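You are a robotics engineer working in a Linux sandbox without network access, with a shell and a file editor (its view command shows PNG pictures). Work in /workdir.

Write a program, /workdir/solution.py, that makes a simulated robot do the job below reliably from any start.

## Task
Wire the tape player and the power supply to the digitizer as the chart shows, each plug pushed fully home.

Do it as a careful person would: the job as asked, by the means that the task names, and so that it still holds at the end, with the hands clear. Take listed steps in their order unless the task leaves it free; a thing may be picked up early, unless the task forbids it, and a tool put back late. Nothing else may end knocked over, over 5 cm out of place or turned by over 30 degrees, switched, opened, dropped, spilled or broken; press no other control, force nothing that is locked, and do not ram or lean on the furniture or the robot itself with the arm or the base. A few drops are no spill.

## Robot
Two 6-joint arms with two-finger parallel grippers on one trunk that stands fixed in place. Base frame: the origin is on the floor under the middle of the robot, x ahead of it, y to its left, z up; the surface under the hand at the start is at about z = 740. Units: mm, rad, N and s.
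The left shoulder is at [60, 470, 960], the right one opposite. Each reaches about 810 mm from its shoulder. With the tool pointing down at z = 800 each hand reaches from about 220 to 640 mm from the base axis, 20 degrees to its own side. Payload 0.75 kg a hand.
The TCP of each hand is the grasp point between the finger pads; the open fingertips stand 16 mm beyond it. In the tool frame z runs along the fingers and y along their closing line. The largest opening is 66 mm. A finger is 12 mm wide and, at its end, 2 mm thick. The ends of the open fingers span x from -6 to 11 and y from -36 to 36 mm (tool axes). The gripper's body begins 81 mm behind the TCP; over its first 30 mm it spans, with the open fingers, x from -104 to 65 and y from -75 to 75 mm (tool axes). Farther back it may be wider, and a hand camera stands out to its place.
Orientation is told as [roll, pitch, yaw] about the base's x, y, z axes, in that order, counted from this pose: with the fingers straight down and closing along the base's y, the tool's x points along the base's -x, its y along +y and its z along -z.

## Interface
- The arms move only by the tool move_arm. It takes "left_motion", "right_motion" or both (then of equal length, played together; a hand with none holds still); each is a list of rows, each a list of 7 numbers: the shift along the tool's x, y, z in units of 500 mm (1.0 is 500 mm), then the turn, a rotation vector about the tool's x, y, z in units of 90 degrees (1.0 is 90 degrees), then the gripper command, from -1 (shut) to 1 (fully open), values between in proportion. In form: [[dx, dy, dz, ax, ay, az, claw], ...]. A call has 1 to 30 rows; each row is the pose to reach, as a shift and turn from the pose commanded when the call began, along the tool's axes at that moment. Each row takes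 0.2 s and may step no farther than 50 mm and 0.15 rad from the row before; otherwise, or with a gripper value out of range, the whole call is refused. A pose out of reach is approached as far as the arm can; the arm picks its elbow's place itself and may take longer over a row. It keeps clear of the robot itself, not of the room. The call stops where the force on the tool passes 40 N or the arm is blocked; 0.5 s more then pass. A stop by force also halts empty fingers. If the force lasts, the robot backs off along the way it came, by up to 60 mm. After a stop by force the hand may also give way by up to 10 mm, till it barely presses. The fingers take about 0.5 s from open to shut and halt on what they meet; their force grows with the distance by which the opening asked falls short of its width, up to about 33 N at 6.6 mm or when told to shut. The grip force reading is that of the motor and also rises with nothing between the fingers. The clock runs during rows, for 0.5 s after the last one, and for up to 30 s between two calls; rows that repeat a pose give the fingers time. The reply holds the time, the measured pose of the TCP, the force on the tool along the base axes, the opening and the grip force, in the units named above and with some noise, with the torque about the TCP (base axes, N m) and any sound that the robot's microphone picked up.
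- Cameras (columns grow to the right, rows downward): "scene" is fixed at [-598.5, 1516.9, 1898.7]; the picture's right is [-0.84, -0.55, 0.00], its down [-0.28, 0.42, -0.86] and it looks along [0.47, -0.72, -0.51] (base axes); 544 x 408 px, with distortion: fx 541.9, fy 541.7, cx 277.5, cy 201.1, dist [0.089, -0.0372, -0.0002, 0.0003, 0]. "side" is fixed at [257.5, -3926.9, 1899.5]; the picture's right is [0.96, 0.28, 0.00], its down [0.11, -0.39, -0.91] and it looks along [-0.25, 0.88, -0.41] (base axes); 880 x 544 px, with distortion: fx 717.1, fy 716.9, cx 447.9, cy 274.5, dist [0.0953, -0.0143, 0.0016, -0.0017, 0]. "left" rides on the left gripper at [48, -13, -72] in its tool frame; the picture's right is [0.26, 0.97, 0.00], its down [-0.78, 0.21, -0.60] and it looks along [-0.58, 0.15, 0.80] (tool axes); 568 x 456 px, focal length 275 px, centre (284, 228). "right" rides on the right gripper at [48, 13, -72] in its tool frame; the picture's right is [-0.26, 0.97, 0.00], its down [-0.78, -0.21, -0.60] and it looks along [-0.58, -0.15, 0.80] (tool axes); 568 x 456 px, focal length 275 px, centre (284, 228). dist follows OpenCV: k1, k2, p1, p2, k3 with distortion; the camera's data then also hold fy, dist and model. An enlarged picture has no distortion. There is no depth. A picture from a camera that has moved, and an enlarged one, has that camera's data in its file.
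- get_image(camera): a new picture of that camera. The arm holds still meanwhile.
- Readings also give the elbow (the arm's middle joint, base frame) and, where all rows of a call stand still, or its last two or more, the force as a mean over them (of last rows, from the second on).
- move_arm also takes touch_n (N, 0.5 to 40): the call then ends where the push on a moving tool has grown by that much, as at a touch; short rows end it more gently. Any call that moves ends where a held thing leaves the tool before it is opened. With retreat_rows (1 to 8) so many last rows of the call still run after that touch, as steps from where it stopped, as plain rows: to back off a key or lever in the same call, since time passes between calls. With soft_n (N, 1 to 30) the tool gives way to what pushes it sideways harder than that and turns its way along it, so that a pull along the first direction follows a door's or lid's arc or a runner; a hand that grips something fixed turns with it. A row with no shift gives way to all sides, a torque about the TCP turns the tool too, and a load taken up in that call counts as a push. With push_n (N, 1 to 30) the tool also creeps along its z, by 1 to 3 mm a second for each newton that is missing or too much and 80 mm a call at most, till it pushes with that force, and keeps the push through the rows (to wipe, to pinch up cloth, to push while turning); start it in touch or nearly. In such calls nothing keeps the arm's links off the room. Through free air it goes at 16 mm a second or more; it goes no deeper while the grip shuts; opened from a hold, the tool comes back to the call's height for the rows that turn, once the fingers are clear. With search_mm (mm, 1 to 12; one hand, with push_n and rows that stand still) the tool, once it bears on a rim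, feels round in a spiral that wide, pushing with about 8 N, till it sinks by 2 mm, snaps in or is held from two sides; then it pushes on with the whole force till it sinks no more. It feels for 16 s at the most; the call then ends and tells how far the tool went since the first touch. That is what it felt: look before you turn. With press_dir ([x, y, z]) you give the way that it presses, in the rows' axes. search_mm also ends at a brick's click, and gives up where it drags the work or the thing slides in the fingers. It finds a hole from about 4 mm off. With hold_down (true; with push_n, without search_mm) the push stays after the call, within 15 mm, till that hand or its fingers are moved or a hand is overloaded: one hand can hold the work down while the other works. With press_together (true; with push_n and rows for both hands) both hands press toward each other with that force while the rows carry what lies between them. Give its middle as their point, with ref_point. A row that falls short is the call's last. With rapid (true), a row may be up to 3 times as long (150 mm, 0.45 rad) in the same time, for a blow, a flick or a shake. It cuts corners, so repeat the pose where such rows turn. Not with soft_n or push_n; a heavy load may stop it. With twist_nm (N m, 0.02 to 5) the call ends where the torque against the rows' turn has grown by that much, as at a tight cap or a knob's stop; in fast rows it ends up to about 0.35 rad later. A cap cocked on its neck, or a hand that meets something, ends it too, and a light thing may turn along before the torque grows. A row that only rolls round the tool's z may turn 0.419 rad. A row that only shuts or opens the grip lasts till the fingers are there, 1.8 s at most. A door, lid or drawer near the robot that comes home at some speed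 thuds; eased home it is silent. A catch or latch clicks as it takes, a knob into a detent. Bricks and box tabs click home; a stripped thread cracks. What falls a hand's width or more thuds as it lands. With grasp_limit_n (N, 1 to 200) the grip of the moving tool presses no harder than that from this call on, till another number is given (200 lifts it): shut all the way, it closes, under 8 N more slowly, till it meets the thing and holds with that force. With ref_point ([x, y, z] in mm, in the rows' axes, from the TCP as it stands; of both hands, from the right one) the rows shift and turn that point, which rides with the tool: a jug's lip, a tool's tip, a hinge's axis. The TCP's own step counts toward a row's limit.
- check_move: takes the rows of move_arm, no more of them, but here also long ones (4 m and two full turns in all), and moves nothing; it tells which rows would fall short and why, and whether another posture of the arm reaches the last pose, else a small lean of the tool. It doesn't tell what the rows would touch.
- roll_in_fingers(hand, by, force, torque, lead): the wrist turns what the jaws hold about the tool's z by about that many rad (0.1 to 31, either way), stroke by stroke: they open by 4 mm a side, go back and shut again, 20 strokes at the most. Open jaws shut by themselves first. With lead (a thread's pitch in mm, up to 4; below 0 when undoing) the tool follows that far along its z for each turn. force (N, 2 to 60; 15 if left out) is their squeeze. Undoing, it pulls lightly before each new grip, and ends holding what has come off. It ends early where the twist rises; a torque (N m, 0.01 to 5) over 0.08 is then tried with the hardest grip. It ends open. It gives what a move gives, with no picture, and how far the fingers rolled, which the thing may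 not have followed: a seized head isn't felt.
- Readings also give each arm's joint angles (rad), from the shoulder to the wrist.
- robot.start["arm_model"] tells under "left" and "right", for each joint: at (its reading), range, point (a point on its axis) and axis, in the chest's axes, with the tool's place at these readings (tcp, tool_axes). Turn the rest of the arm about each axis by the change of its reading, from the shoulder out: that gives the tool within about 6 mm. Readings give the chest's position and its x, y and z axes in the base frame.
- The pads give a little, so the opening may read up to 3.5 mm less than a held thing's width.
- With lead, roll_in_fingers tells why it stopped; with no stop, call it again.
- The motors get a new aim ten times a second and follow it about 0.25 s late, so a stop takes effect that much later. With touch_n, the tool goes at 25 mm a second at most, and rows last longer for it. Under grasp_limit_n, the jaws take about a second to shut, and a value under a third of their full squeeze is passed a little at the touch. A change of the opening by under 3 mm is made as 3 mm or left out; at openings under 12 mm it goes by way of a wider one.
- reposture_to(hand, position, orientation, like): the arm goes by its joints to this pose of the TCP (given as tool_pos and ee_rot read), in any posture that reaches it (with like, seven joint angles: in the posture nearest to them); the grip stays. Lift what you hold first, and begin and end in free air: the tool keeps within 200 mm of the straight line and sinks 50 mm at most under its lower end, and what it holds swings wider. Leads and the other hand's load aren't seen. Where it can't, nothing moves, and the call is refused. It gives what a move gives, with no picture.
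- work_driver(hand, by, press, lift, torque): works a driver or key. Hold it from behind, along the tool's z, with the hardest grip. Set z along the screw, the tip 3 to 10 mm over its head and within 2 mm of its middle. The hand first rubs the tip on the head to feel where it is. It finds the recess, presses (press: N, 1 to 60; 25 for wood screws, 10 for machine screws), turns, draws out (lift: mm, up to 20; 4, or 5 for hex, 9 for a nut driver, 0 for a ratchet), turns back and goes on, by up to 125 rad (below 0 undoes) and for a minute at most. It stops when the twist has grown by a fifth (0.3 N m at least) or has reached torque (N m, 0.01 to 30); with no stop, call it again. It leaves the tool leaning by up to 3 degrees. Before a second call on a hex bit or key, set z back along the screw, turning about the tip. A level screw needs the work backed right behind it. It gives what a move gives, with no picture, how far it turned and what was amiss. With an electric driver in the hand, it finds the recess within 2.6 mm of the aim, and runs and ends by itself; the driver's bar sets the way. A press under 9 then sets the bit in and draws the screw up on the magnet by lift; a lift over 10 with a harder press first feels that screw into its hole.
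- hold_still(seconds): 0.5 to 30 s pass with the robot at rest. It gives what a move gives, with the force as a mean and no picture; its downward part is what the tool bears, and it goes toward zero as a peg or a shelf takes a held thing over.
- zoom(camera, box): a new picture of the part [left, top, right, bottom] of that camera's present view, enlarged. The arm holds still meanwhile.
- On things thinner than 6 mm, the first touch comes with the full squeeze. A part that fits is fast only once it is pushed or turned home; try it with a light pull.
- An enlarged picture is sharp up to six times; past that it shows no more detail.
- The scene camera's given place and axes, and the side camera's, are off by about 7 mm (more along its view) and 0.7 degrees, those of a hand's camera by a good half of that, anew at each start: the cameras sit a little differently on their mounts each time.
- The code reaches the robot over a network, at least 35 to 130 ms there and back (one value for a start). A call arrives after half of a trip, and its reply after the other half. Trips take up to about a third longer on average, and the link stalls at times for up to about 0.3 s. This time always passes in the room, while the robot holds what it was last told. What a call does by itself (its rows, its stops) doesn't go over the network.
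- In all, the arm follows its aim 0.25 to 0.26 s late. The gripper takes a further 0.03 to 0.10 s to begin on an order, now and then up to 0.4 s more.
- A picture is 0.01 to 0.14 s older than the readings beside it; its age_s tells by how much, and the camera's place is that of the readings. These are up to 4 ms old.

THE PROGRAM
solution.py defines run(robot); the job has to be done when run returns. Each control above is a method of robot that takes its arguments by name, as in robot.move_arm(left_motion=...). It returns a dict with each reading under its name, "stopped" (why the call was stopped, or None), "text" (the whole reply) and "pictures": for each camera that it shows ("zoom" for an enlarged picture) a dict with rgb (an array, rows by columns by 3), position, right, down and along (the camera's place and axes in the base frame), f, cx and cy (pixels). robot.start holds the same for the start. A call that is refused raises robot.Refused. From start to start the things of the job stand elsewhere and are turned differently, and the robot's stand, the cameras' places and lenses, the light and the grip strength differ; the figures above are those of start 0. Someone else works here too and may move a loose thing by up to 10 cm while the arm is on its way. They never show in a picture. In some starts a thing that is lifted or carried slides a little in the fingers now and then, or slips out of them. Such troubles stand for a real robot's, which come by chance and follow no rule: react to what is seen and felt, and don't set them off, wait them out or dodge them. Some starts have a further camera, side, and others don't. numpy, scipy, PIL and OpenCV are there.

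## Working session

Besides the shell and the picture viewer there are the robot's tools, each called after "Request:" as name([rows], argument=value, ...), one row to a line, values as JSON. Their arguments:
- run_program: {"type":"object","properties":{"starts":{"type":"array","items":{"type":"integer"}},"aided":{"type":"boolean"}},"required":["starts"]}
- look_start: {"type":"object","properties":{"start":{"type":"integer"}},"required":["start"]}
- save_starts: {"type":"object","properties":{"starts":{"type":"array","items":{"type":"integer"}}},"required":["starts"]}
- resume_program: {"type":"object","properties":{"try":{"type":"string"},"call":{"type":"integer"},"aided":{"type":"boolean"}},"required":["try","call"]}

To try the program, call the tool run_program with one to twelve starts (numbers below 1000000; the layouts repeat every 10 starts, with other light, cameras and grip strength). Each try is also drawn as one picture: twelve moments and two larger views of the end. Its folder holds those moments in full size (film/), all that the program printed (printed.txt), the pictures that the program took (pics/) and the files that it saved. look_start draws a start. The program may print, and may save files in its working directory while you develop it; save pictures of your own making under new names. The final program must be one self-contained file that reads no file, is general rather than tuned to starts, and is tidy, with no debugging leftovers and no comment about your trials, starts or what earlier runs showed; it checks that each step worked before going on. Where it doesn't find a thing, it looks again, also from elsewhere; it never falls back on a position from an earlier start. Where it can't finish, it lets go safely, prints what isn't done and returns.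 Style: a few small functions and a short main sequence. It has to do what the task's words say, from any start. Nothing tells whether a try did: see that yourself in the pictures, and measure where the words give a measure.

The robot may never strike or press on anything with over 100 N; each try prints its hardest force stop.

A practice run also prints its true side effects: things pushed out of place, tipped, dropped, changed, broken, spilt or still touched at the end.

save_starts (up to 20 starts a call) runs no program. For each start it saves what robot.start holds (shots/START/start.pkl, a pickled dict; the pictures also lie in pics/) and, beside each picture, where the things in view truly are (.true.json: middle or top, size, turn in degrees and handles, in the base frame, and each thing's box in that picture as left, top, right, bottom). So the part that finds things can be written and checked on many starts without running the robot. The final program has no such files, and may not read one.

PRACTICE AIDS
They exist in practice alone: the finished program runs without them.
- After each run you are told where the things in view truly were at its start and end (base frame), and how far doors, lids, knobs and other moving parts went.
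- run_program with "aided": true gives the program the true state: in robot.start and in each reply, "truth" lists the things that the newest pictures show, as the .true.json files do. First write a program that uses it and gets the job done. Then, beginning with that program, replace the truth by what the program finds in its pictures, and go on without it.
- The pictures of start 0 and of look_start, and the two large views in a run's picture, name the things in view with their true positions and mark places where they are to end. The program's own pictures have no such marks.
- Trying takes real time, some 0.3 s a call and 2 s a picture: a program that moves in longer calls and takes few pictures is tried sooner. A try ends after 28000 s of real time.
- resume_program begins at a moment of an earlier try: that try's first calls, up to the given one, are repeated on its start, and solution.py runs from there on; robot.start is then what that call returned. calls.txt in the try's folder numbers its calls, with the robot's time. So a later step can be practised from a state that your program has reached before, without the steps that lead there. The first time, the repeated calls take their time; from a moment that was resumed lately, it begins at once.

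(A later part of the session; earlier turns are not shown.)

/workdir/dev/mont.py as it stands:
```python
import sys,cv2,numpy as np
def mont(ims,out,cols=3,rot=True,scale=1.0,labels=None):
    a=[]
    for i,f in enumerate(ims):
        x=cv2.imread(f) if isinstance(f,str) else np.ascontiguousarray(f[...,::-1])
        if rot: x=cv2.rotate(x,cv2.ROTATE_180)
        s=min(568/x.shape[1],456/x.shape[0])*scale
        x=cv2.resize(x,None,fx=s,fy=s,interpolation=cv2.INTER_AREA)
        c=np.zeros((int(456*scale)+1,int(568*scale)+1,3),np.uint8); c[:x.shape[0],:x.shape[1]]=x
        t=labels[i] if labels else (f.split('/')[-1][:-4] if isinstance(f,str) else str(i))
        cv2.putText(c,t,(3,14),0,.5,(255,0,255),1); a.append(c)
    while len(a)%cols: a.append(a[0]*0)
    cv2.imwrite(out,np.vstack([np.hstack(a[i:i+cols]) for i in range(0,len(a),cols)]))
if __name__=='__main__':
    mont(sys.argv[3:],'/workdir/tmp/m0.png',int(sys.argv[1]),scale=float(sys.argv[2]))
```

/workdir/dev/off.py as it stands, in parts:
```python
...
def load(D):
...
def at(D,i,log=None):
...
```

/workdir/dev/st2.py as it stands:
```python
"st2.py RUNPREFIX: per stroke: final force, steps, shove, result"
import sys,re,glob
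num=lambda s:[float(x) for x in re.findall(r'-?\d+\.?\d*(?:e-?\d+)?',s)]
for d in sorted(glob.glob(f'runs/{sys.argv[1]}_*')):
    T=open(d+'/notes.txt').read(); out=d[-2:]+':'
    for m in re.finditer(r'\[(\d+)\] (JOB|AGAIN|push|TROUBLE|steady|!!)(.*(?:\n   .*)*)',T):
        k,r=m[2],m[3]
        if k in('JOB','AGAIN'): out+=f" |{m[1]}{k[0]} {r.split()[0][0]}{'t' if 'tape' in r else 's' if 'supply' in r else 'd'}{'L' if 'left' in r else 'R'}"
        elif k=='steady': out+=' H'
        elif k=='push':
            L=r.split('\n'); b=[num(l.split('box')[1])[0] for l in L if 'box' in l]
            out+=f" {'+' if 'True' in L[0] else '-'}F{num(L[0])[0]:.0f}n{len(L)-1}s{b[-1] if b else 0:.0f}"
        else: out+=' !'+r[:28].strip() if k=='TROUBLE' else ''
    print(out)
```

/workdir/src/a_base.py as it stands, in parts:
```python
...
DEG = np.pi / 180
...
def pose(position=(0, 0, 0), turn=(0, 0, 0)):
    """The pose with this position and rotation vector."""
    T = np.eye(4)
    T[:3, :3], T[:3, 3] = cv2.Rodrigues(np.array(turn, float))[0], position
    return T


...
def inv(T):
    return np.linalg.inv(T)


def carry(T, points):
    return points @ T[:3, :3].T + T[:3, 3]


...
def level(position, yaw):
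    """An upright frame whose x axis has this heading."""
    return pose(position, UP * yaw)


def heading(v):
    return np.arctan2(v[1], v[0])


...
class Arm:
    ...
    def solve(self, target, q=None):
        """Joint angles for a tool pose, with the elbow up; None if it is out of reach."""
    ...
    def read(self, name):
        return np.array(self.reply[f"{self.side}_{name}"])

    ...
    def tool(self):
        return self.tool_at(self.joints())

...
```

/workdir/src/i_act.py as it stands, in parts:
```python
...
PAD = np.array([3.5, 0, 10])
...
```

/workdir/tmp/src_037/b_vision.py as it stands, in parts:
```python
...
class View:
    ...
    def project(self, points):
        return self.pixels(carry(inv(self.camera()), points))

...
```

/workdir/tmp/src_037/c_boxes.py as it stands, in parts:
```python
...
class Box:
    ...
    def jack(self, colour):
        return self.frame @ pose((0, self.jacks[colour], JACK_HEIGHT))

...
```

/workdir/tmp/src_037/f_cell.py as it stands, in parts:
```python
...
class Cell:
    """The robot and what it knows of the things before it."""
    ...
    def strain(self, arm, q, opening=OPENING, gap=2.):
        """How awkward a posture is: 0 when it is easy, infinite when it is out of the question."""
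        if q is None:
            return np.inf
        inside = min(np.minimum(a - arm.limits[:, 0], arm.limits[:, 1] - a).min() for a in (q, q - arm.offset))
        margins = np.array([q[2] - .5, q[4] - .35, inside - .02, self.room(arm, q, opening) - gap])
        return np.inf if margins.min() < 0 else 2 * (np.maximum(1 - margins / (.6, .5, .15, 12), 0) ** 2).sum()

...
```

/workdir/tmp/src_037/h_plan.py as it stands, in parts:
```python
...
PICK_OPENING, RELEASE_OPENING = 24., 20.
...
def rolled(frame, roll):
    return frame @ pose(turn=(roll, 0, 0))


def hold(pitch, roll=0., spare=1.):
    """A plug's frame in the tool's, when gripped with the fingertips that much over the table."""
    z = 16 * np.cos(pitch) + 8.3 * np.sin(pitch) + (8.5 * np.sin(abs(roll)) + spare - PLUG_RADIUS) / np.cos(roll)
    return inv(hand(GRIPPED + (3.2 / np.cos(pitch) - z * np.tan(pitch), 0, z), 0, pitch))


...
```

```bash
cd /workdir && python3 dev/st2.py 038; echo; python3 dev/st2.py 037; cat dev/nn.py dev/off.py dev/fits.py; ls runs/038_start33
```

```text
28: |116J ydR -F9n17s16 -F7n14s20 |208A ydR +F12n28s14 |289J bdR !the black plug does not lie |293J wdR +F13n17s1 |353J bdR !the black plug does not lie |357J rdR
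30: |88J ydL -F9n29s17 +F9n32s9 |221J wdR +F10n21s6 |294J bdR !the black plug does not lie |298J rdR +F12n15s0 |419J bdR
31: |99J ydR +F12n19s3 |159J bdR -F8n22s16 +F10n31s12 |280J wdR +F14n25s5 |348J rdR +F13n16s0 |406J bsR +F12n16s0 |454J ytL
32: |117J ydR -F8n29s21 -F5n27s16 |242A ydR -F6n28s17 -F9n27s17 |349A ydR -F11n29s16 -F3n25s16 |448A ydR -F8n33s16
33: |109J ydL !the yellow plug does not li |114J bdL +F15n17s4 |173J wdL !the fingers shut to 0.0 mm |236J ydL -F12n32s15 -F12n32s15 |385A ydR
34: |96J bdR !the black plug did not go i |131J bdR -F7n22s16 -F7n16s17 |268J rdR +F13n26s10 |364J ydL
35: |111J ydL !the fingers shut to 0.0 mm |140J wdL +F12n10s0 |199J rdR +F13n16s0 |275J bdR !the fingers did not get dow |297J ydL !the yellow plug does not li
36: |84J ydR +F11n21s3 |153J wdR +F15n23s-0 |220J bdR !the fingers did not get dow |241J rdR +F14n13s-1 |298J bdR +F11n11s1 |347J bsR +F4n25s14 |412J wtL !the white plug does not lie |419J ytL
37: |122J bdR +F11n15s4 |203J wdR +F11n16s1 |270J rdR +F16n29s0 |350J ydL +F12n15s-0 |404J bsR
38: |94J ydR +F10n22s6 |157J bdR -F8n25s15 -F7n34s16 |288A bdR +F8n17s10 |325J wdR +F11n23s8 |402J rdR +F9n18s3 |466J bsR
39: |98J ydL -F12n39s17 -F8n33s15 |251A ydL -F11n42s16 -F7n28s15 |390A ydL -F7n22s16 !the yellow plug did not go |449J bdR -F6n11s19 -F9n25s16 |544A bdR -F6n22s16
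48: |91J bdR +F10n15s2 |154J ydR -F8n42s17 -F6n22s15 |295A ydR -F8n30s16 -F6n39s17 |419A ydR +F10n35s15 |482J wdR

30: |88J ydL H -F17n0s0 |145J bdR H -F17n0s0 -F19n0s0 -F19n0s0 |240A bdR H -F21n0s0 -F21n0s0 -F21n0s0 |322J wdR H -F15n0s0 |369J rdR H -F19n0s0 |421J bsR -F17n0s0 |462J ytL !the yellow plug is not held |484J ytL -F19n0s0 |522J wtL -F17n0s0 |555J rtL -F17n0s0
31: |99J ydR -F17n0s0 |143J bdR H -F15n0s0 -F19n0s0 -F15n0s0 |231A bdR H -F17n0s0 -F15n0s0 |281J rdR H -F23n0s0 |402J wdR H -F19n0s0 |462J bsR -F15n0s0 |496J ytL -F25n0s0 -F25n0s0 -F19n0s0 |595J rtL -F21n0s0 |635J wtL -F15n0s0 !the fingers missed the blac !the fingers missed the blac !stopped in row 1 (right han |1300J bdR !the black plug does not lie |1355J bdR H -F15n0s0 -F19n0s0 -F23n0s0 |1464A bdR H -F17n0s0 -F17n0s0 -F21n0s0 |1546A bdR H -F25n0s0 -F25n0s0 -F25n0s0 |1633A bdR H -F21n0s0
32: |119J ydR -F15n0s0 -F13n0s0 -F13n0s0 |202A ydL H -F23n0s0 |255J wdR -F17n0s0 !stopped in row 5 (right han |341J rdR -F17n0s0 |411J bdR -F13n0s0 |538J wdR -F19n0s0 -F19n0s0 -F21n0s0 |642A wdR -F19n0s0 -F17n0s0 -F19n0s0 |715A wdR -F19n0s0 -F17n0s0 -F23n0s0 |790A wdR -F17n0s0 |816J bsR !the black plug does not lie |836J bsR -F17n0s0 |871J ytL !the yellow plug does not li |875J ytL !the yellow plug can't go in |909J wtL !stopped in row 1 (left hand |956A wtL !the fingers did not get dow |972A wtL !the fingers did not get dow |988A wtL -F25n0s0 !the white plug did not go i |1064J ytR -F25n0s0 -F15n0s0 |1141J wtL -F25n0s0 -F25n0s0 |1219J rtL !stopped in row 1 (left hand |1265A rtL !the fingers did not get dow |1281A rtL !the fingers did not get dow |1297A rtL -F25n0s0 !the red plug did not go int |1463J bdR -F15n0s0 !the black plug did not go i |1522J bdR -F13n0s0 -F13n0s0 -F15n0s0 |1597J rtL -F9n0s0 |1642A wtL !stopped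 in row 1 (left hand !the black lead can't be dra !the black lead can't be dra !the black lead can't be dra !the black lead can't be dra
33: |109J ydL !the yellow plug does not li |114J bdL H -F13n0s0 |167J rdR H -F19n0s0 -F15n0s0 |248J wdL !stopped in row 3 (left hand |271J ydL H -F25n0s0 -F25n0s0 -F17n0s0 |388J wdL !stopped in row 5 (left hand |466J wdL !the white plug did not go i |544J wdR !the white plug did not go i |613J wdR -F19n0s0 -F19n0s0 -F25n0s0 |751A wdR -F19n0s0 -F15n0s0 -F17n0s0 |838A wdR -F19n0s0 -F19n0s0 -F23n0s0 |948A wdR -F19n0s0 -F15n0s0 |1007J bsR -F21n0s0 |1047J ytL !the yellow plug does not li |1051J wtL !stopped in row 1 (left hand |1100A wtL !the fingers did not get dow |1116A wtL !the fingers did not get dow |1132A wtL !the fingers did not get dow |1148A wtL -F25n0s0 |1178J ytL !the fingers did not get dow !the fingers did not get dow |1211J ytL !the fingers did not get dow |1228J rtL !the red plug did not go int |1291J ytL !the yellow plug did not go |1452J ytR !the fingers did not get dow |1469J ytR !the right arm can't reach |1481J ytL !the yellow plug did not go
34: |111J ydL H -F25n0s0 |179J rdR H -F15n0s0 |242J wdR -F17n0s0 -F15n0s0 |329J bdR H -F15n0s0 |383J ytL -F21n0s0 |430J wtL !stopped in row 1 (left hand |470A wtL !the fingers did not get dow |486A wtL !the fingers did not get dow |502A wtL !the fingers did not get dow |518A wtL -F25n0s0 |597J bsR -F15n0s0 |661J wtL !stopped in row 1 (left hand |705A wtL !the fingers did not get dow |721A wtL !the fingers did not get dow |737A wtL !the fingers did not get dow |753A wtL !the fingers did not get dow |769A wtL !the fingers did not get dow |785A wtL !the fingers did not get dow |801A wtL !the fingers did not get dow |817A wtL !the fingers did not get dow |833A wtL !the fingers did not get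 dow |849A wtL !the fingers did not get dow |865A wtL !the fingers did not get dow |881A wtL !the fingers did not get dow |897A wtL !the fingers did not get dow
35: |114J ydL !stopped in row 1 (left hand |176J ydR -F15n0s0 |244J wdR -F19n0s0 -F15n0s0 -F17n0s0 |361A wdR -F15n0s0 |398J bdR -F15n0s0 -F15n0s0 -F13n0s0 |483A bdR -F13n0s0 -F13n0s0 -F13n0s0 |547A bdR -F15n0s0 -F13n0s0 -F13n0s0 |608A bdR -F15n0s0 -F13n0s0 -F17n0s0 |668A bdR -F19n0s0 -F15n0s0 -F17n0s0 |731A bdR -F19n0s0 -F17n0s0 -F19n0s0 |805J rdR -F17n0s0 |878J ytL -F25n0s0 -F25n0s0 -F25n0s0 |988A ytL -F21n0s0 |1019J wtL !stopped in row 1 (left hand |1057A wtL !the fingers did not get dow |1073A wtL -F25n0s0 !the white plug did not go i |1176J bsR -F17n0s0 |1221J rtL -F17n0s0 |1265J wtL !stopped in row 1 (left hand |1309A wtL -F25n0s0 !the white plug did not go i |1475A ytL !the fingers did not get dow |1606J wdR !the fingers did not get dow |1629J wdR !the white plug did not go i |1699J wdR !the white plug did not go i |1760J wdR !the white plug did not go i |1831J wdR !stopped in row 7 (right han |1885J wdR !the white plug did not go i |1960J wdR !the white plug did not go i |2037J wdR !the white plug did not go i |2111J wdR !the white plug did not go i |2186J wdR !the white plug did not go i |2257J wdR !the white plug did not go i
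36: |81J ydR -F19n0s0 |140J wdR -F25n0s0 -F25n0s0 -F25n0s0 |246A wdR -F19n0s0 -F17n0s0 -F21n0s0 |321J bdR H -F21n0s0 -F23n0s0 -F25n0s0 |422A bdR H -F25n0s0 -F21n0s0 -F23n0s0 |504A bdR H -F23n0s0 -F25n0s0 -F25n0s0 |592A bdR H -F25n0s0 -F25n0s0 -F25n0s0 |677A bdR |695A bdR H !stopped in row 1 (right han |729A bdR !the fingers did not get dow |745A bdR !the fingers did not get dow |761A bdR !the fingers did not get dow |777A bdR !the fingers did not get dow |793A bdR !the fingers did not get dow |809A bdR !the fingers did not get dow |825A bdR !the fingers did not get dow |841A bdR !the fingers did not get dow |857A bdR !the fingers did not get dow |873A bdR !the fingers did not get dow |889A bdR !the fingers did not get dow |905A bdR !the fingers did not get dow |921A bdR !the fingers did not get dow |937A bdR !the fingers did not get dow |953A bdR !the fingers did not get dow |969A bdR !the fingers did not get dow |985A bdR !the fingers did not get dow
37: |122J bdR H -F25n0s0 -F23n0s0 -F21n0s0 |241J wdR -F17n0s0 -F23n0s0 -F25n0s0 |386A wdR -F25n0s0 -F15n0s0 |455J rdR !the red plug does not lie a |457J rdR H -F21n0s0 -F15n0s0 |549J ydL H -F15n0s0 |600J bsR -F17n0s0 |651J wtL -F15n0s0 |694J rtL -F21n0s0 |792J ytL !the yellow plug does not li !the fingers missed the yell !the fingers did not get dow |833J ytL -F25n0s0 |897A ytL -F25n0s0 -F25n0s0 -F17n0s0 |996A bdR H -F19n0s0
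38: |91J ydR -F15n0s0 |134J bdR -F15n0s0 |175J wdR -F19n0s0 -F15n0s0 |270J rdR -F15n0s0 |315J bsR -F13n0s0 |355J rdL |381J rtR -F25n0s0 -F25n0s0 -F25n0s0 |493A rtR !stopped in row 1 (right han |517A rtR !stopped in row 8 (right han |530A rtR !the fingers did not get dow |546A rtR !the fingers did not get dow |562A rtR !the fingers did not get dow |578A rtR !the fingers did not get dow |594A rtR !the fingers did not get dow |610A rtR !the fingers did not get dow |626A rtR !the fingers did not get dow |642A rtR !the fingers did not get dow |658A rtR !the fingers did not get dow |674A rtR !the fingers did not get dow |690A rtR !the fingers did not get dow |706A rtR !the fingers did not get dow |722A rtR !the fingers did not get dow |738A rtR !the fingers did not get dow |754A rtR !the fingers did not get dow |770A rtR !the fingers did not get dow
39: |73J ydL H -F25n0s0 |136J bdR H -F17n0s0 |192A bdR H -F19n0s0 |222J wdR -F21n0s0 -F21n0s0 -F19n0s0 |325A wdL H -F19n0s0 |359J rdR H -F23n0s0 |426J bsR !the black plug does not lie !the black lead can't be dra |462J ytL !the fingers shut to 2.1 mm |479J ytL -F17n0s0 |521J wtL !the white plug does not lie |540J rtL -F19n0s0 |618J bsR -F15n0s0 !the fingers missed the whit |881J wtL !the white plug can't go int |905J wtL -F19n0s0
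48: |91J bdR -F13n0s0 |134J ydR -F13n0s0 -F15n0s0 -F19n0s0 |218A ydR -F21n0s0 -F15n0s0 -F19n0s0 |292A ydR -F17n0s0 -F13n0s0 -F15n0s0 |359A ydR -F15n0s0 -F15n0s0 -F15n0s0 |439A ydR -F17n0s0 -F13n0s0 -F21n0s0 |509A ydR -F13n0s0 -F13n0s0 -F15n0s0 |603A ydR -F15n0s0 -F13n0s0 -F13n0s0 |669A ydR -F13n0s0 -F15n0s0 -F15n0s0 |743A ydR -F13n0s0 -F15n0s0 -F13n0s0 |816A ydR -F15n0s0 -F17n0s0 -F17n0s0 |907A ydR -F13n0s0 -F13n0s0 !the yellow plug did not go |1001J wdR !the white plug can't go int |1051J wdR !the white plug can't go int |1074J rdR !no arm can look there !no arm can look there |1077J wdR !no arm can look there !no arm can look there !no arm can look there !no arm can look there !no arm can look there !no arm can look there |1110J rdR !no arm can look there !no arm can look there !no arm can look there !no arm can look there !no arm can look there !no arm can look there !no arm can look there
57: |93J bdR H -F21n0s0 -F19n0s0 -F17n0s0 |194J ydL H -F17n0s0 |246J wdR H -F15n0s0 |297J rdR H -F17n0s0 |353J bsR -F15n0s0 |391J ytL -F17n0s0 |433J wtL -F19n0s0 |479J rtL -F15n0s0
"compact notes: nn.py RUNDIR [from [to]]"
import sys,re
L=open(sys.argv[1]+'/notes.txt').read().split('\n'); a=int(sys.argv[2]) if len(sys.argv)>2 else 0; b=int(sys.argv[3]) if len(sys.argv)>3 else 1e9
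out=[];cur=''
for l in L:
    m=re.match(r'\[(\d+)\] (\S+)(.*)',l)
    if not m: out.append(cur); cur=l[:150]; continue
    i,k,r=int(m[1]),m[2],m[3]
    if not a<=i<=b or k in('saw','STEP'): continue
    num=lambda s:[float(x) for x in re.findall(r'-?\d+\.?\d*(?:e-?\d+)?',s)]
    if k=='tip':
        v=num(r); cur+=f' {v[0]:.1f}'+(f'({v[1]:.0f},{v[2]:.0f})' if max(abs(v[1]),abs(v[2]))>1.3 and v[0]>-6 else '')+(f'<{v[5]:.0f}>' if abs(v[5])>1.6 else '')
    elif k=='push': v=num(r); cur+=f' p{v[0]:.0f}'+(f'd{v[1]:.0f}' if v[1] else '')+f':{v[2]:.1f}'+(f'({v[3]:.0f},{v[4]:.0f})' if max(abs(v[3]),abs(v[4]))>2 else '')
    elif k=='heard': cur+=r.upper()
    elif k=='back': v=num(r); cur+=f' back{v[0]:.0f}@{v[1]:.0f}'
    elif k=='held': v=num(r); cur+=f' h{v[2]:.1f}'
    elif k=='steady': v=num(r); cur+=f' STEADY{r.split()[0][0]}({v[0]:.0f},{v[1]:.0f},{v[2]:.0f};F{v[5]:.0f})'
    elif k=='roll': cur+=f' roll{num(r)[0]:.0f}'
    elif k=='find':
        v=num(r); cur+=' find'+(f'({v[0]:.0f},{v[1]},{v[2]},d={v[3]:.0f},{v[4]:.0f})' if v[1]<.7 or max(abs(v[3]),abs(v[4]))>3 else '')
    elif k=='gap': v=num(r); cur+=f' gap[{r.split()[0][:3]} {re.search("red|white|yellow|black",r)[0][0]}]{-v[4]:.1f}'+(f'q{v[3]}' if v[3]<.7 else '')
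    elif k in('JOB','PULL','calibration','TRIAL'): out.append(cur); cur=f'[{i}] {k} '+re.sub(r'(\d)\.\d*',r'\1',r.replace('746.7','')).strip()
    else: cur+=f' |[{i}] {k}{r[:70]}|'
out.append(cur); print('\n'.join(o for o in out if o))
"offline helpers: load the program and logged views"
import glob,pickle,sys,types,os,time
sys.path.insert(0,'/workdir/dev')
exec('\n'.join(open(f).read() for f in sorted(glob.glob('/workdir/src/*.py'))))
from mont import mont
def note(*a,**k):
    if VERB: print(*a)
VERB=False
def pic(o):
    p=dict(list(o['pictures'].values())[0])
    if p['rgb'].ndim<3: p['rgb']=np.ascontiguousarray(cv2.imdecode(p['rgb'],1)[...,::-1])
    return p
np.set_printoptions(precision=2,suppress=True,linewidth=200)
def load(D):
    D=D if '/' in D else glob.glob(f'/workdir/runs/{D}_*')[0]
    log=pickle.load(open(D+'/log.pkl','rb')); rob=types.SimpleNamespace(start=log[0][2])
    arms=[Arm(rob,s) for s in ('left','right')]; V=[]
    for i,(n,k,o,*rest) in enumerate(log[1:]):
        if 'left_tool_pos' in o:
            for a in arms: a.reply=o
        if n in('get_image','zoom') and k['camera'] in ('left','right'):
            a=arms[k['camera']=='right']; v=View(a,pic(o)); v.i=i+1; v.truth=o.get('truth'); v.zoom=n=='zoom'; v.tag=rest; V.append(v)
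    return log,arms,V
def draw(v,fits=(),mask=True,s=2):
    im=cv2.resize(v.rgb,None,fx=s,fy=s,interpolation=cv2.INTER_CUBIC)
    if mask: cv2.drawContours(im,cv2.findContours(cv2.resize(v.clear,None,fx=s,fy=s),cv2.RETR_LIST,cv2.CHAIN_APPROX_NONE)[0],-1,(0,255,255),1)
    for f in fits:
        if not f.count: continue
        for p,g in zip(v.pixels(carry(f.relative,f.points)),f.good): cv2.circle(im,tuple(np.round((p+.5)*s*4-2).astype(int)),6,(0,255,0) if g else (255,0,255),-1,cv2.LINE_AA,2)
    return im
import json,re
def restore(log,arms,i=-1):
    st=log[i][3]; boxes=make_boxes()
    for a,(o,m,_) in zip(arms,st['arms']): a.offset,a.mount,a.stand=o,m,st.get('stand',np.eye(4))
    for b,f in zip(boxes,st['boxes']): b.frame=f
    return st['table'],boxes
def all_truth(log):
    T=[]
    for e in log:
        for t in e[2].get('truth') or []:
            if not any(u['name']==t['name'] and np.linalg.norm(np.subtract(u['centre'],t['centre']))<3 for u in T): T.append(t)
    return T

def at(D,i,log=None):
    "cell as it was at call i, and the view of that call"
    log=log or pickle.load(open(D+'/log.pkl','rb')); cell=Cell(types.SimpleNamespace(start=log[0][2])); st=log[i][3]
    for a,(o,m,aim) in zip(cell.arms,st['arms']): a.offset,a.mount,a.stand,a.aim=o,m,st['stand'],aim; a.reply=[e[2] for e in log[:i+1] if 'left_tool_pos' in e[2]][-1]
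    for b,f,fl in zip(cell.boxes,st['boxes'],st['filled']): b.frame,b.filled=f,set(fl)
    cell.table=st['table']
    for c,f,cr in st['plugs']: cell.plugs.append(Plug(c,f)); cell.plugs[-1].crowded,cell.plugs[-1].covered=cr if isinstance(cr,tuple) else (False,False)
    return cell,(View(cell.arms[log[i][1]['camera']=='right'],pic(log[i][2])) if log[i][0] in('zoom','get_image') else None)
# fits.py run_dir first last [cols scale] : pictures of the log with the logged fits drawn
exec(open('/workdir/dev/off.py').read())
D='/workdir/runs/'+sys.argv[1]; log=pickle.load(open(D+'/log.pkl','rb')); F=pickle.load(open(D+'/fits.pkl','rb'))
want=eval('['+sys.argv[2]+']'); want=[j for w in want for j in (w if isinstance(w,range) else [w])]
ims=[];lab=[]
for i in want:
    if i>=len(log) or log[i][0] not in('zoom','get_image'): continue
    p=pic(log[i][2]); im=cv2.resize((255*(p['rgb']/255.)**.75).astype(np.uint8),None,fx=2,fy=2)
    for j,rel,pts,good in F:
        if j!=i: continue
        c=carry(rel,pts); px=np.array([p['cx'],p['cy']])+p['f']*c[:,:2]/c[:,2:]
        for u,g in zip(px,good): cv2.circle(im,tuple(np.round(u*8-2).astype(int)),10,(0,255,0) if g else (255,0,255),-1,cv2.LINE_AA,2)
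    ims.append(im); lab.append(str(i))
mont(ims,'/workdir/tmp/m0.png',int(sys.argv[3]) if len(sys.argv)>3 else 4,scale=float(sys.argv[4]) if len(sys.argv)>4 else .8,labels=lab)
calls.txt
film
film.png
fits.pkl
log.pkl
notes.txt
pics
printed.txt
solution.py
```

```bash
cd /workdir && sed -n '/^\[17[0-9]\]/,/^\[19[0-9]\] TROUBLE/p' runs/038_start33/notes.txt | grep -v '^   ' | head -20; echo; awk '/^\[111\]/{f=1} f{print; n++} n>10{exit}' runs/038_start35/notes.txt; echo; awk '/^\[275\]/{f=1} f{print; n++} n>10{exit}' runs/038_start35/notes.txt; echo;  awk '/^\[220\]/{f=1} f{print; n++} n>10{exit}' runs/038_start36/notes.txt; echo;  awk '/^\[289\]/{f=1} f{print; n++} n>5{exit}' runs/038_start28/notes.txt; grep -n 'saw black' runs/038_start28/notes.txt runs/038_start30/notes.txt
```

```text
[172] saw black [(([ 289., -143.]), -95, '')]
[173] saw black [(([ 289., -144.]), -95, '')]
[173] STEP wire 11.46
[173] JOB white [217.5 -14.2 755.8] left 33.0 digitizer
[178] saw white [(([217., -17.]), -146, 'crowded')]
[178] saw red [(([280., -69.]), -135, 'crowded')]
[178] pick 24.0 0.0 -0.14
[184] TROUBLE the fingers shut to 0.0 mm on the white plug
[189] saw white [(([630., 231.]), 26, 'crowded')]
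[190] saw yellow [(([718., 247.]), 30, '')]
[190] saw white [(([629., 232.]), 26, 'crowdedcovered')]
[190] saw red [(([695., 312.]), 41, '')]
[194] saw white [(([216., -18.]), -146, '')]
[194] saw red [(([279., -68.]), -135, 'crowdedcovered')]
[195] saw white [(([215., -19.]), -146, 'crowdedcovered')]
[195] saw red [(([279., -69.]), -136, 'crowded')]
[195] STEP pull_clear 14.17
[199] saw yellow [(([367., 13.]), -145, 'crowded')]
[199] saw red [(([281., -66.]), -134, '')]
[204] saw yellow [(([366., 10.]), -140, 'crowdedcovered')]

[111] STEP wire 10.55
[111] JOB yellow [366.8 1.7 747.5] left 42.0 digitizer
[116] saw yellow [(([367., 3.]), -152, 'crowded')]
[116] saw white [(([304., -6.]), -134, '')]
[116] pick 32.01 0.0 0.0
[121] TROUBLE the fingers shut to 0.0 mm on the yellow plug
[126] saw black [(([ 272., -123.]), -142, '')]
[126] saw yellow [(([366., 1.]), -146, 'crowded')]
[126] saw white [(([306., -6.]), -133, '')]
[126] saw red [(([ 246., -100.]), -135, '')]
[127] saw yellow [(([366., 1.]), -148, 'crowded')]

[275] saw black [(([ 269., -123.]), -143, '')]
[275] saw yellow [(([364., 1.]), -149, 'crowdedcovered')]
[275] STEP wire 13.04
[275] JOB black [ 269.3 -122.9 747.5] right 24.0 digitizer
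[278] saw black [(([ 269., -125.]), -143, '')]
[278] pick 32.01 -20.0 0.0
[288] descended 6.04 [2.2 0.3 4.1]
[288] TROUBLE the fingers did not get down
[294] saw black [(([ 269., -123.]), -143, '')]
[294] saw yellow [(([364., 1.]), -149, 'crowded')]
[296] saw black [(([ 269., -123.]), -143, '')]

[220] STEP wire 12.4
[220] JOB black [453.2 139.4 743. ] right 42.0 digitizer
[224] saw black [(([454., 142.]), 90, '')]
[224] pick 32.01 -20.0 0.0
[230] descended 6.23 [-0.6 2.6 4.2]
[230] TROUBLE the fingers did not get down
[235] saw black [(([ 423., -244.]), -80, '')]
[236] saw black [(([ 423., -241.]), -80, '')]
[236] saw red [(([ 478., -154.]), -91, '')]
[241] saw black [(([453., 140.]), 91, '')]
[241] saw yellow [(([408., 300.]), 79, 'crowded')]

[289] saw black [(([508., -23.]), 48, 'crowded')]
[289] saw yellow [(([573., 29.]), 44, '')]
[289] STEP wire 8.13
[289] JOB black [507.7 -22.9 746.1] right 24.0 digitizer
[293] saw black [(([508., -26.]), 46, 'crowded')]
[293] saw yellow [(([574., 28.]), -134, '')]
runs/038_start28/notes.txt:6:[78] saw black [(([513., -27.]), 50, 'crowded')]
runs/038_start28/notes.txt:7:[79] saw black [(([512., -27.]), 50, 'crowded')]
runs/038_start28/notes.txt:9:[83] saw black [(([ 263., -320.]), -130, '')]
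runs/038_start28/notes.txt:10:[84] saw black [(([ 263., -320.]), -130, '')]
runs/038_start28/notes.txt:16:[99] saw black [(([ 264., -320.]), -130, '')]
runs/038_start28/notes.txt:19:[102] saw black [(([ 263., -320.]), -131, '')]
runs/038_start28/notes.txt:26:[118] saw black [(([ 262., -319.]), -130, '')]
runs/038_start28/notes.txt:132:[265] saw black [(([509., -25.]), 48, 'crowded')]
runs/038_start28/notes.txt:134:[266] saw black [(([509., -20.]), 57, 'crowdedcovered')]
runs/038_start28/notes.txt:136:[270] saw black [(([ 261., -319.]), -130, '')]
runs/038_start28/notes.txt:139:[283] saw black [(([ 262., -319.]), -130, '')]
runs/038_start28/notes.txt:140:[289] saw black [(([508., -23.]), 48, 'crowded')]
runs/038_start28/notes.txt:144:[293] saw black [(([508., -26.]), 46, 'crowded')]
runs/038_start28/notes.txt:187:[357] saw black [(([510., -25.]), 48, 'crowdedcovered')]
runs/038_start30/notes.txt:7:[79] saw black [(([ 447., -327.]), 92, '')]
runs/038_start30/notes.txt:14:[88] saw black [(([422., 57.]), 94, '')]
runs/038_start30/notes.txt:117:[216] saw black [(([421., 57.]), 94, 'crowdedcovered')]
runs/038_start30/notes.txt:166:[289] saw black [(([421., 57.]), 94, '')]
runs/038_start30/notes.txt:174:[298] saw black [(([421., 57.]), 94, 'crowdedcovered')]
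runs/038_start30/notes.txt:213:[357] saw black [(([421., 57.]), 96, 'crowdedcovered')]
runs/038_start30/notes.txt:214:[358] saw black [(([421., 57.]), 96, 'crowdedcovered')]
runs/038_start30/notes.txt:215:[362] saw black [(([421., 57.]), 94, 'crowdedcovered')]
runs/038_start30/notes.txt:221:[381] saw black [(([417., 56.]), 103, 'crowdedcovered')]
runs/038_start30/notes.txt:222:[385] saw black [(([ 447., -327.]), -86, '')]
runs/038_start30/notes.txt:223:[386] saw black [(([ 446., -327.]), -86, '')]
runs/038_start30/notes.txt:225:[390] saw black [(([417., 56.]), 103, 'crowdedcovered')]
runs/038_start30/notes.txt:232:[414] saw black [(([416., 59.]), 105, 'crowdedcovered')]
runs/038_start30/notes.txt:233:[418] saw black [(([ 447., -322.]), -89, '')]
runs/038_start30/notes.txt:234:[419] saw black [(([ 447., -322.]), -89, '')]
```

```bash
cd /workdir && cat > tmp/t30.py <<'EOF'
exec(open('/workdir/dev/off.py').read())
ims=[];lab=[]
for r,i,j,col in (('038_start33',178,184,'white'),('038_start35',116,121,'yellow'),('038_start35',278,288,'black'),('038_start36',224,230,'black'),('038_start28',293,293,'black'),('038_start30',298,298,'black')):
    D='/workdir/runs/'+r; log=pickle.load(open(D+'/log.pkl','rb')); cell,v=at(D,i,log)
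    im=cv2.resize((255*(v.rgb/255.)**.75).astype(np.uint8),None,fx=2,fy=2)
    print(r,i,[ (t['name'],np.round(t['centre'],1),t.get('size'),t.get('yaw')) for t in log[i][2].get('truth',[]) if col in t['name']])
    for k in range(i+1,j+1):
        o=log[k][2]; a=v.arm; 
        if 'left_tool_pos' in o:
            a.reply=o; print('  ',k,log[k][0],carry(a.tool(),PAD).round(1),a.read('grip_width'),a.read('force'),o.get('stopped'),o.get('heard'),'table',round(cell.table,1))
    T=v.arm.tool()
    for w in (0,24):
      for s in (-1,1):
        for p in v.project(carry(T,np.array([(-2,s*w/2,16),(8.3,s*w/2,16)]))): cv2.circle(im,tuple((p*2).astype(int)),4,(0,255,255),-1)
    ims.append(im); lab.append(f'{r} {i}')
mont(ims,'/workdir/tmp/m0.png',3,scale=.55,labels=lab)
EOF
python3 tmp/t30.py
```

```text
038_start33 178 []
   179 move_arm [220.3 -11.3 809.9] 24.2 [ 0.7 -1.9  2.6] None None table 743.7
   180 move_arm [223.5 -14.6 779.3] 24.2 [-2.4  3.3  2.7] None None table 743.7
   181 move_arm [223.2 -14.6 777.9] 24.2 [-0.5 -0.1  2.4] None None table 743.7
   182 move_arm [222.6 -13.8 777.4] 24.2 [ 0.7 -2.9 -1.7] None None table 743.7
   183 move_arm [222.6 -13.9 761.7] 24.2 [ 0.  -0.3  2.8] None None table 743.7
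   184 move_arm [222.5 -15.4 764.1] 0.0 [1.  0.1 7.2] None None table 743.7
038_start35 116 []
   117 move_arm [370.2  10.5 800.9] 32.0 [-1.2  1.2  2.1] None None table 741.0
   118 move_arm [372.6   9.  770.8] 32.0 [-8.7  8.1  4.3] None None table 741.0
   119 move_arm [374.    8.2 754.9] 32.0 [-5.8  4.7  3.6] None None table 741.0
   120 move_arm [372.9   8.1 756. ] 32.0 [ 9.7 -8.4 -5.4] None None table 741.0
   121 move_arm [374.1   6.3 762.6] 0.0 [ 6.2 -5.3 -3.1] None None table 741.0
038_start35 278 []
   279 move_arm [ 273.7 -126.9  864.8] 32.0 [-4.8 -8.6  0.3] None None table 741.0
   280 move_arm [ 271.6 -123.5  866.6] 32.0 [-7.6 -8.  -0.3] None None table 741.0
   281 move_arm [ 272.6 -122.2  800.3] 32.0 [1.1 1.5 3.4] None None table 741.0
   282 move_arm [ 279.6 -124.7  765.8] 32.0 [-5.8 -6.2  3. ] None None table 741.0
   283 move_arm [ 279.7 -123.7  766. ] 32.0 [ 5.4  6.7 -3.3] None None table 741.0
   284 move_arm [ 278.9 -124.7  766.2] 32.0 [ 7.  8. -5.] None None table 741.0
   285 move_arm [ 275.7 -121.6  756.2] 31.9 [-4.  -8.4 10.7] None None table 741.0
   286 move_arm [ 275.7 -121.6  756.1] 31.9 [-3.3 -8.5 13.8] None None table 741.0
   287 move_arm [ 275.9 -121.7  756. ] 31.6 [ 6.3 -0.1 18.5] None None table 741.0
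   288 move_arm [ 275.9 -121.7  756. ] 31.6 [ 5.1 -2.1 20.5] None None table 741.0
038_start36 224 []
   225 move_arm [449.1 129.7 788.4] 31.9 [-3.7 -5.3  3. ] None None table 736.5
   226 move_arm [445.5 135.7 761.2] 31.9 [ -6.3 -14.3   5. ] None None table 736.5
   227 move_arm [449.6 136.9 751.9] 31.9 [ -8.3 -14.5   7.6] None None table 736.5
   228 move_arm [450.2 137.7 751.9] 31.9 [-1.3  0.8  6.2] None None table 736.5
   229 move_arm [450.1 137.6 751.7] 31.9 [-6.3 -7.9  9.2] None None table 736.5
   230 move_arm [450.2 137.6 751.8] 31.9 [-3.1 -2.6  8.1] None None table 736.5
038_start28 293 []
038_start30 298 []
```

View /workdir/tmp/m0.png

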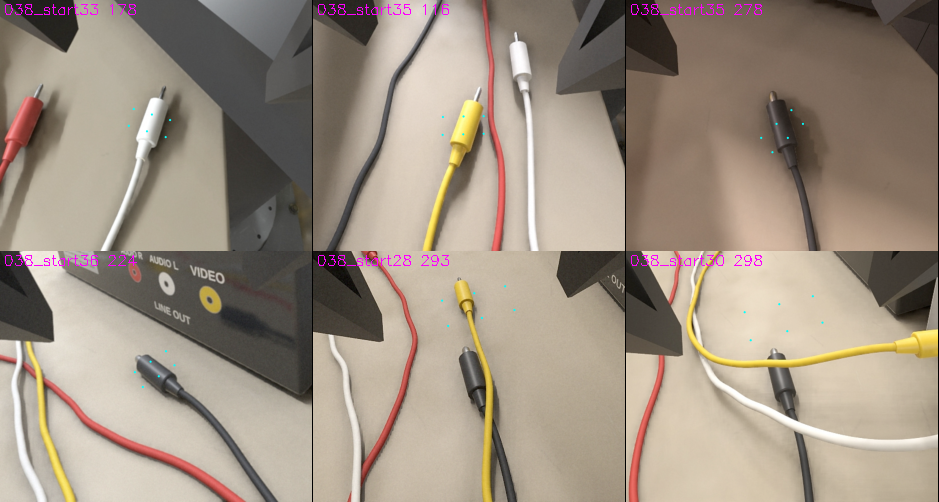

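```bash
cd /workdir && cat > tmp/t31.py <<'EOF'
exec(open('/workdir/dev/off.py').read())
L=pickle.load(open('/workdir/tmp/layouts.pkl','rb'))
log=pickle.load(open('/workdir/runs/008_start0/log.pkl','rb'))
for s in (8,5,2):
    T=L[s]
    cell=Cell(types.SimpleNamespace(start=log[0][2]))
    for b in cell.boxes:
        t=[t for t in T if t['name']==b.name][0]; b.frame=level((*t['centre'][:2],740),(t['yaw']+90)*DEG)@pose((-b.depth/2,0,0))
        print(s,b.name,b.frame[:2,3],heading(b.frame[:3,0])/DEG)
    box=cell.digitizer
    for colour in ('yellow','black'):
      for filled in (set(),{'white','red'}):
        box.filled=filled
        for arm in cell.arms:
          for pitch in (16,24,42):
            out=''
            for roll in (-70,-60,-54,-45,-30,0,30,45,54,60,70):
                q=arm.solve(rolled(box.jack(colour),roll*DEG)@inv(hold(pitch*DEG)))
                c=cell.strain(arm,q,RELEASE_OPENING,.5)
                out+=f' {roll}:{c:.1f}' if c<np.inf else ''
            if out: print(s,colour,len(filled),arm.side,pitch,out)
print((rolled(np.eye(4),45*DEG)@inv(hold(24*DEG)))[:3,:3])
EOF
python3 tmp/t31.py
```

```text
8 tape player [688.99 -25.66] -49.00000000000001
8 digitizer [ 447.95 -270.6 ] -51.0
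8 power supply [ 298.65 -415.37] -44.0
8 yellow 0 right 16  0:0.2
8 yellow 0 right 24  0:0.0 30:1.2
8 yellow 0 right 42  -30:2.7 0:0.0 30:0.2
8 yellow 2 right 16  0:0.2
8 yellow 2 right 24  0:0.0 30:1.9
8 yellow 2 right 42  -30:2.7 0:0.0 30:1.4
8 black 0 right 16  -60:0.4 -54:0.4 -45:0.4 -30:0.3 0:0.3
8 black 0 right 24  -60:0.1 -54:0.0 -45:0.0 -30:0.0 0:0.1
8 black 0 right 42  -60:1.7 -54:0.1 -45:0.0 -30:0.0 0:0.0
8 black 2 right 16  -30:0.3 0:0.3
8 black 2 right 24  -30:0.0 0:0.1
8 black 2 right 42  -60:1.7 -54:0.3 -45:0.5 -30:0.0 0:0.0
5 tape player [652.61 123.39] -45.0
5 digitizer [ 455.16 -146.98] -48.0
5 power supply [ 348.06 -325.78] -60.99999999999999
5 yellow 0 left 42  0:1.5 30:1.6
5 yellow 0 right 16  0:1.2 30:1.1
5 yellow 0 right 24  0:1.5 30:0.3
5 yellow 0 right 42  30:0.0
5 yellow 2 left 42  0:1.5 30:2.8
5 yellow 2 right 16  0:1.2 30:1.5
5 yellow 2 right 24  0:1.5 30:1.0
5 yellow 2 right 42  30:1.2
5 black 0 left 42  -45:2.8 -30:2.7
5 black 0 right 16  -45:1.2 -30:0.3 0:0.2 30:3.9
5 black 0 right 24  -45:0.8 -30:0.0 0:0.0
5 black 0 right 42  -45:0.4 -30:0.0 0:0.0
5 black 2 left 42  -45:3.3 -30:2.7
5 black 2 right 16  -30:0.3 0:0.2 30:3.9
5 black 2 right 24  -30:0.0 0:0.0
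5 black 2 right 42  -45:0.9 -30:0.0 0:0.0
2 tape player [664.24  69.35] -40.0
2 digitizer [ 423.38 -157.  ] -40.0
2 power supply [ 298.98 -323.16] -42.0
2 yellow 0 left 24  -45:1.9 -30:1.4
2 yellow 0 left 42  -60:2.0 -54:0.6 -45:1.2 0:1.3 30:1.8
2 yellow 0 right 16  0:0.2 30:1.9
2 yellow 0 right 24  0:0.0 30:0.8
2 yellow 0 right 42  0:0.1 30:0.0
2 yellow 2 left 24  -45:1.9 -30:1.4
2 yellow 2 left 42  -60:2.0 -54:0.6 -45:1.2 0:1.3 30:3.0
2 yellow 2 right 16  0:0.2 30:2.3
2 yellow 2 right 24  0:0.0 30:1.5
2 yellow 2 right 42  0:0.1 30:1.2
2 black 0 left 42  -60:4.8
2 black 0 right 16  -60:2.3 -54:0.6 -45:0.4 -30:0.3 0:0.2
2 black 0 right 24  -60:1.3 -54:0.1 -45:0.0 -30:0.0 0:0.0
2 black 0 right 42  -60:2.0 -54:0.1 -45:0.0 -30:0.0 0:0.0
2 black 2 left 42  -60:4.8
2 black 2 right 16  -30:0.3 0:0.2
2 black 2 right 24  -30:0.0 0:0.0
2 black 2 right 42  -60:2.0 -54:0.3 -45:0.5 -30:0.0 0:0.0
[[-0.91  0.    0.41]
 [ 0.29  0.71  0.65]
 [-0.29  0.71 -0.65]]
```

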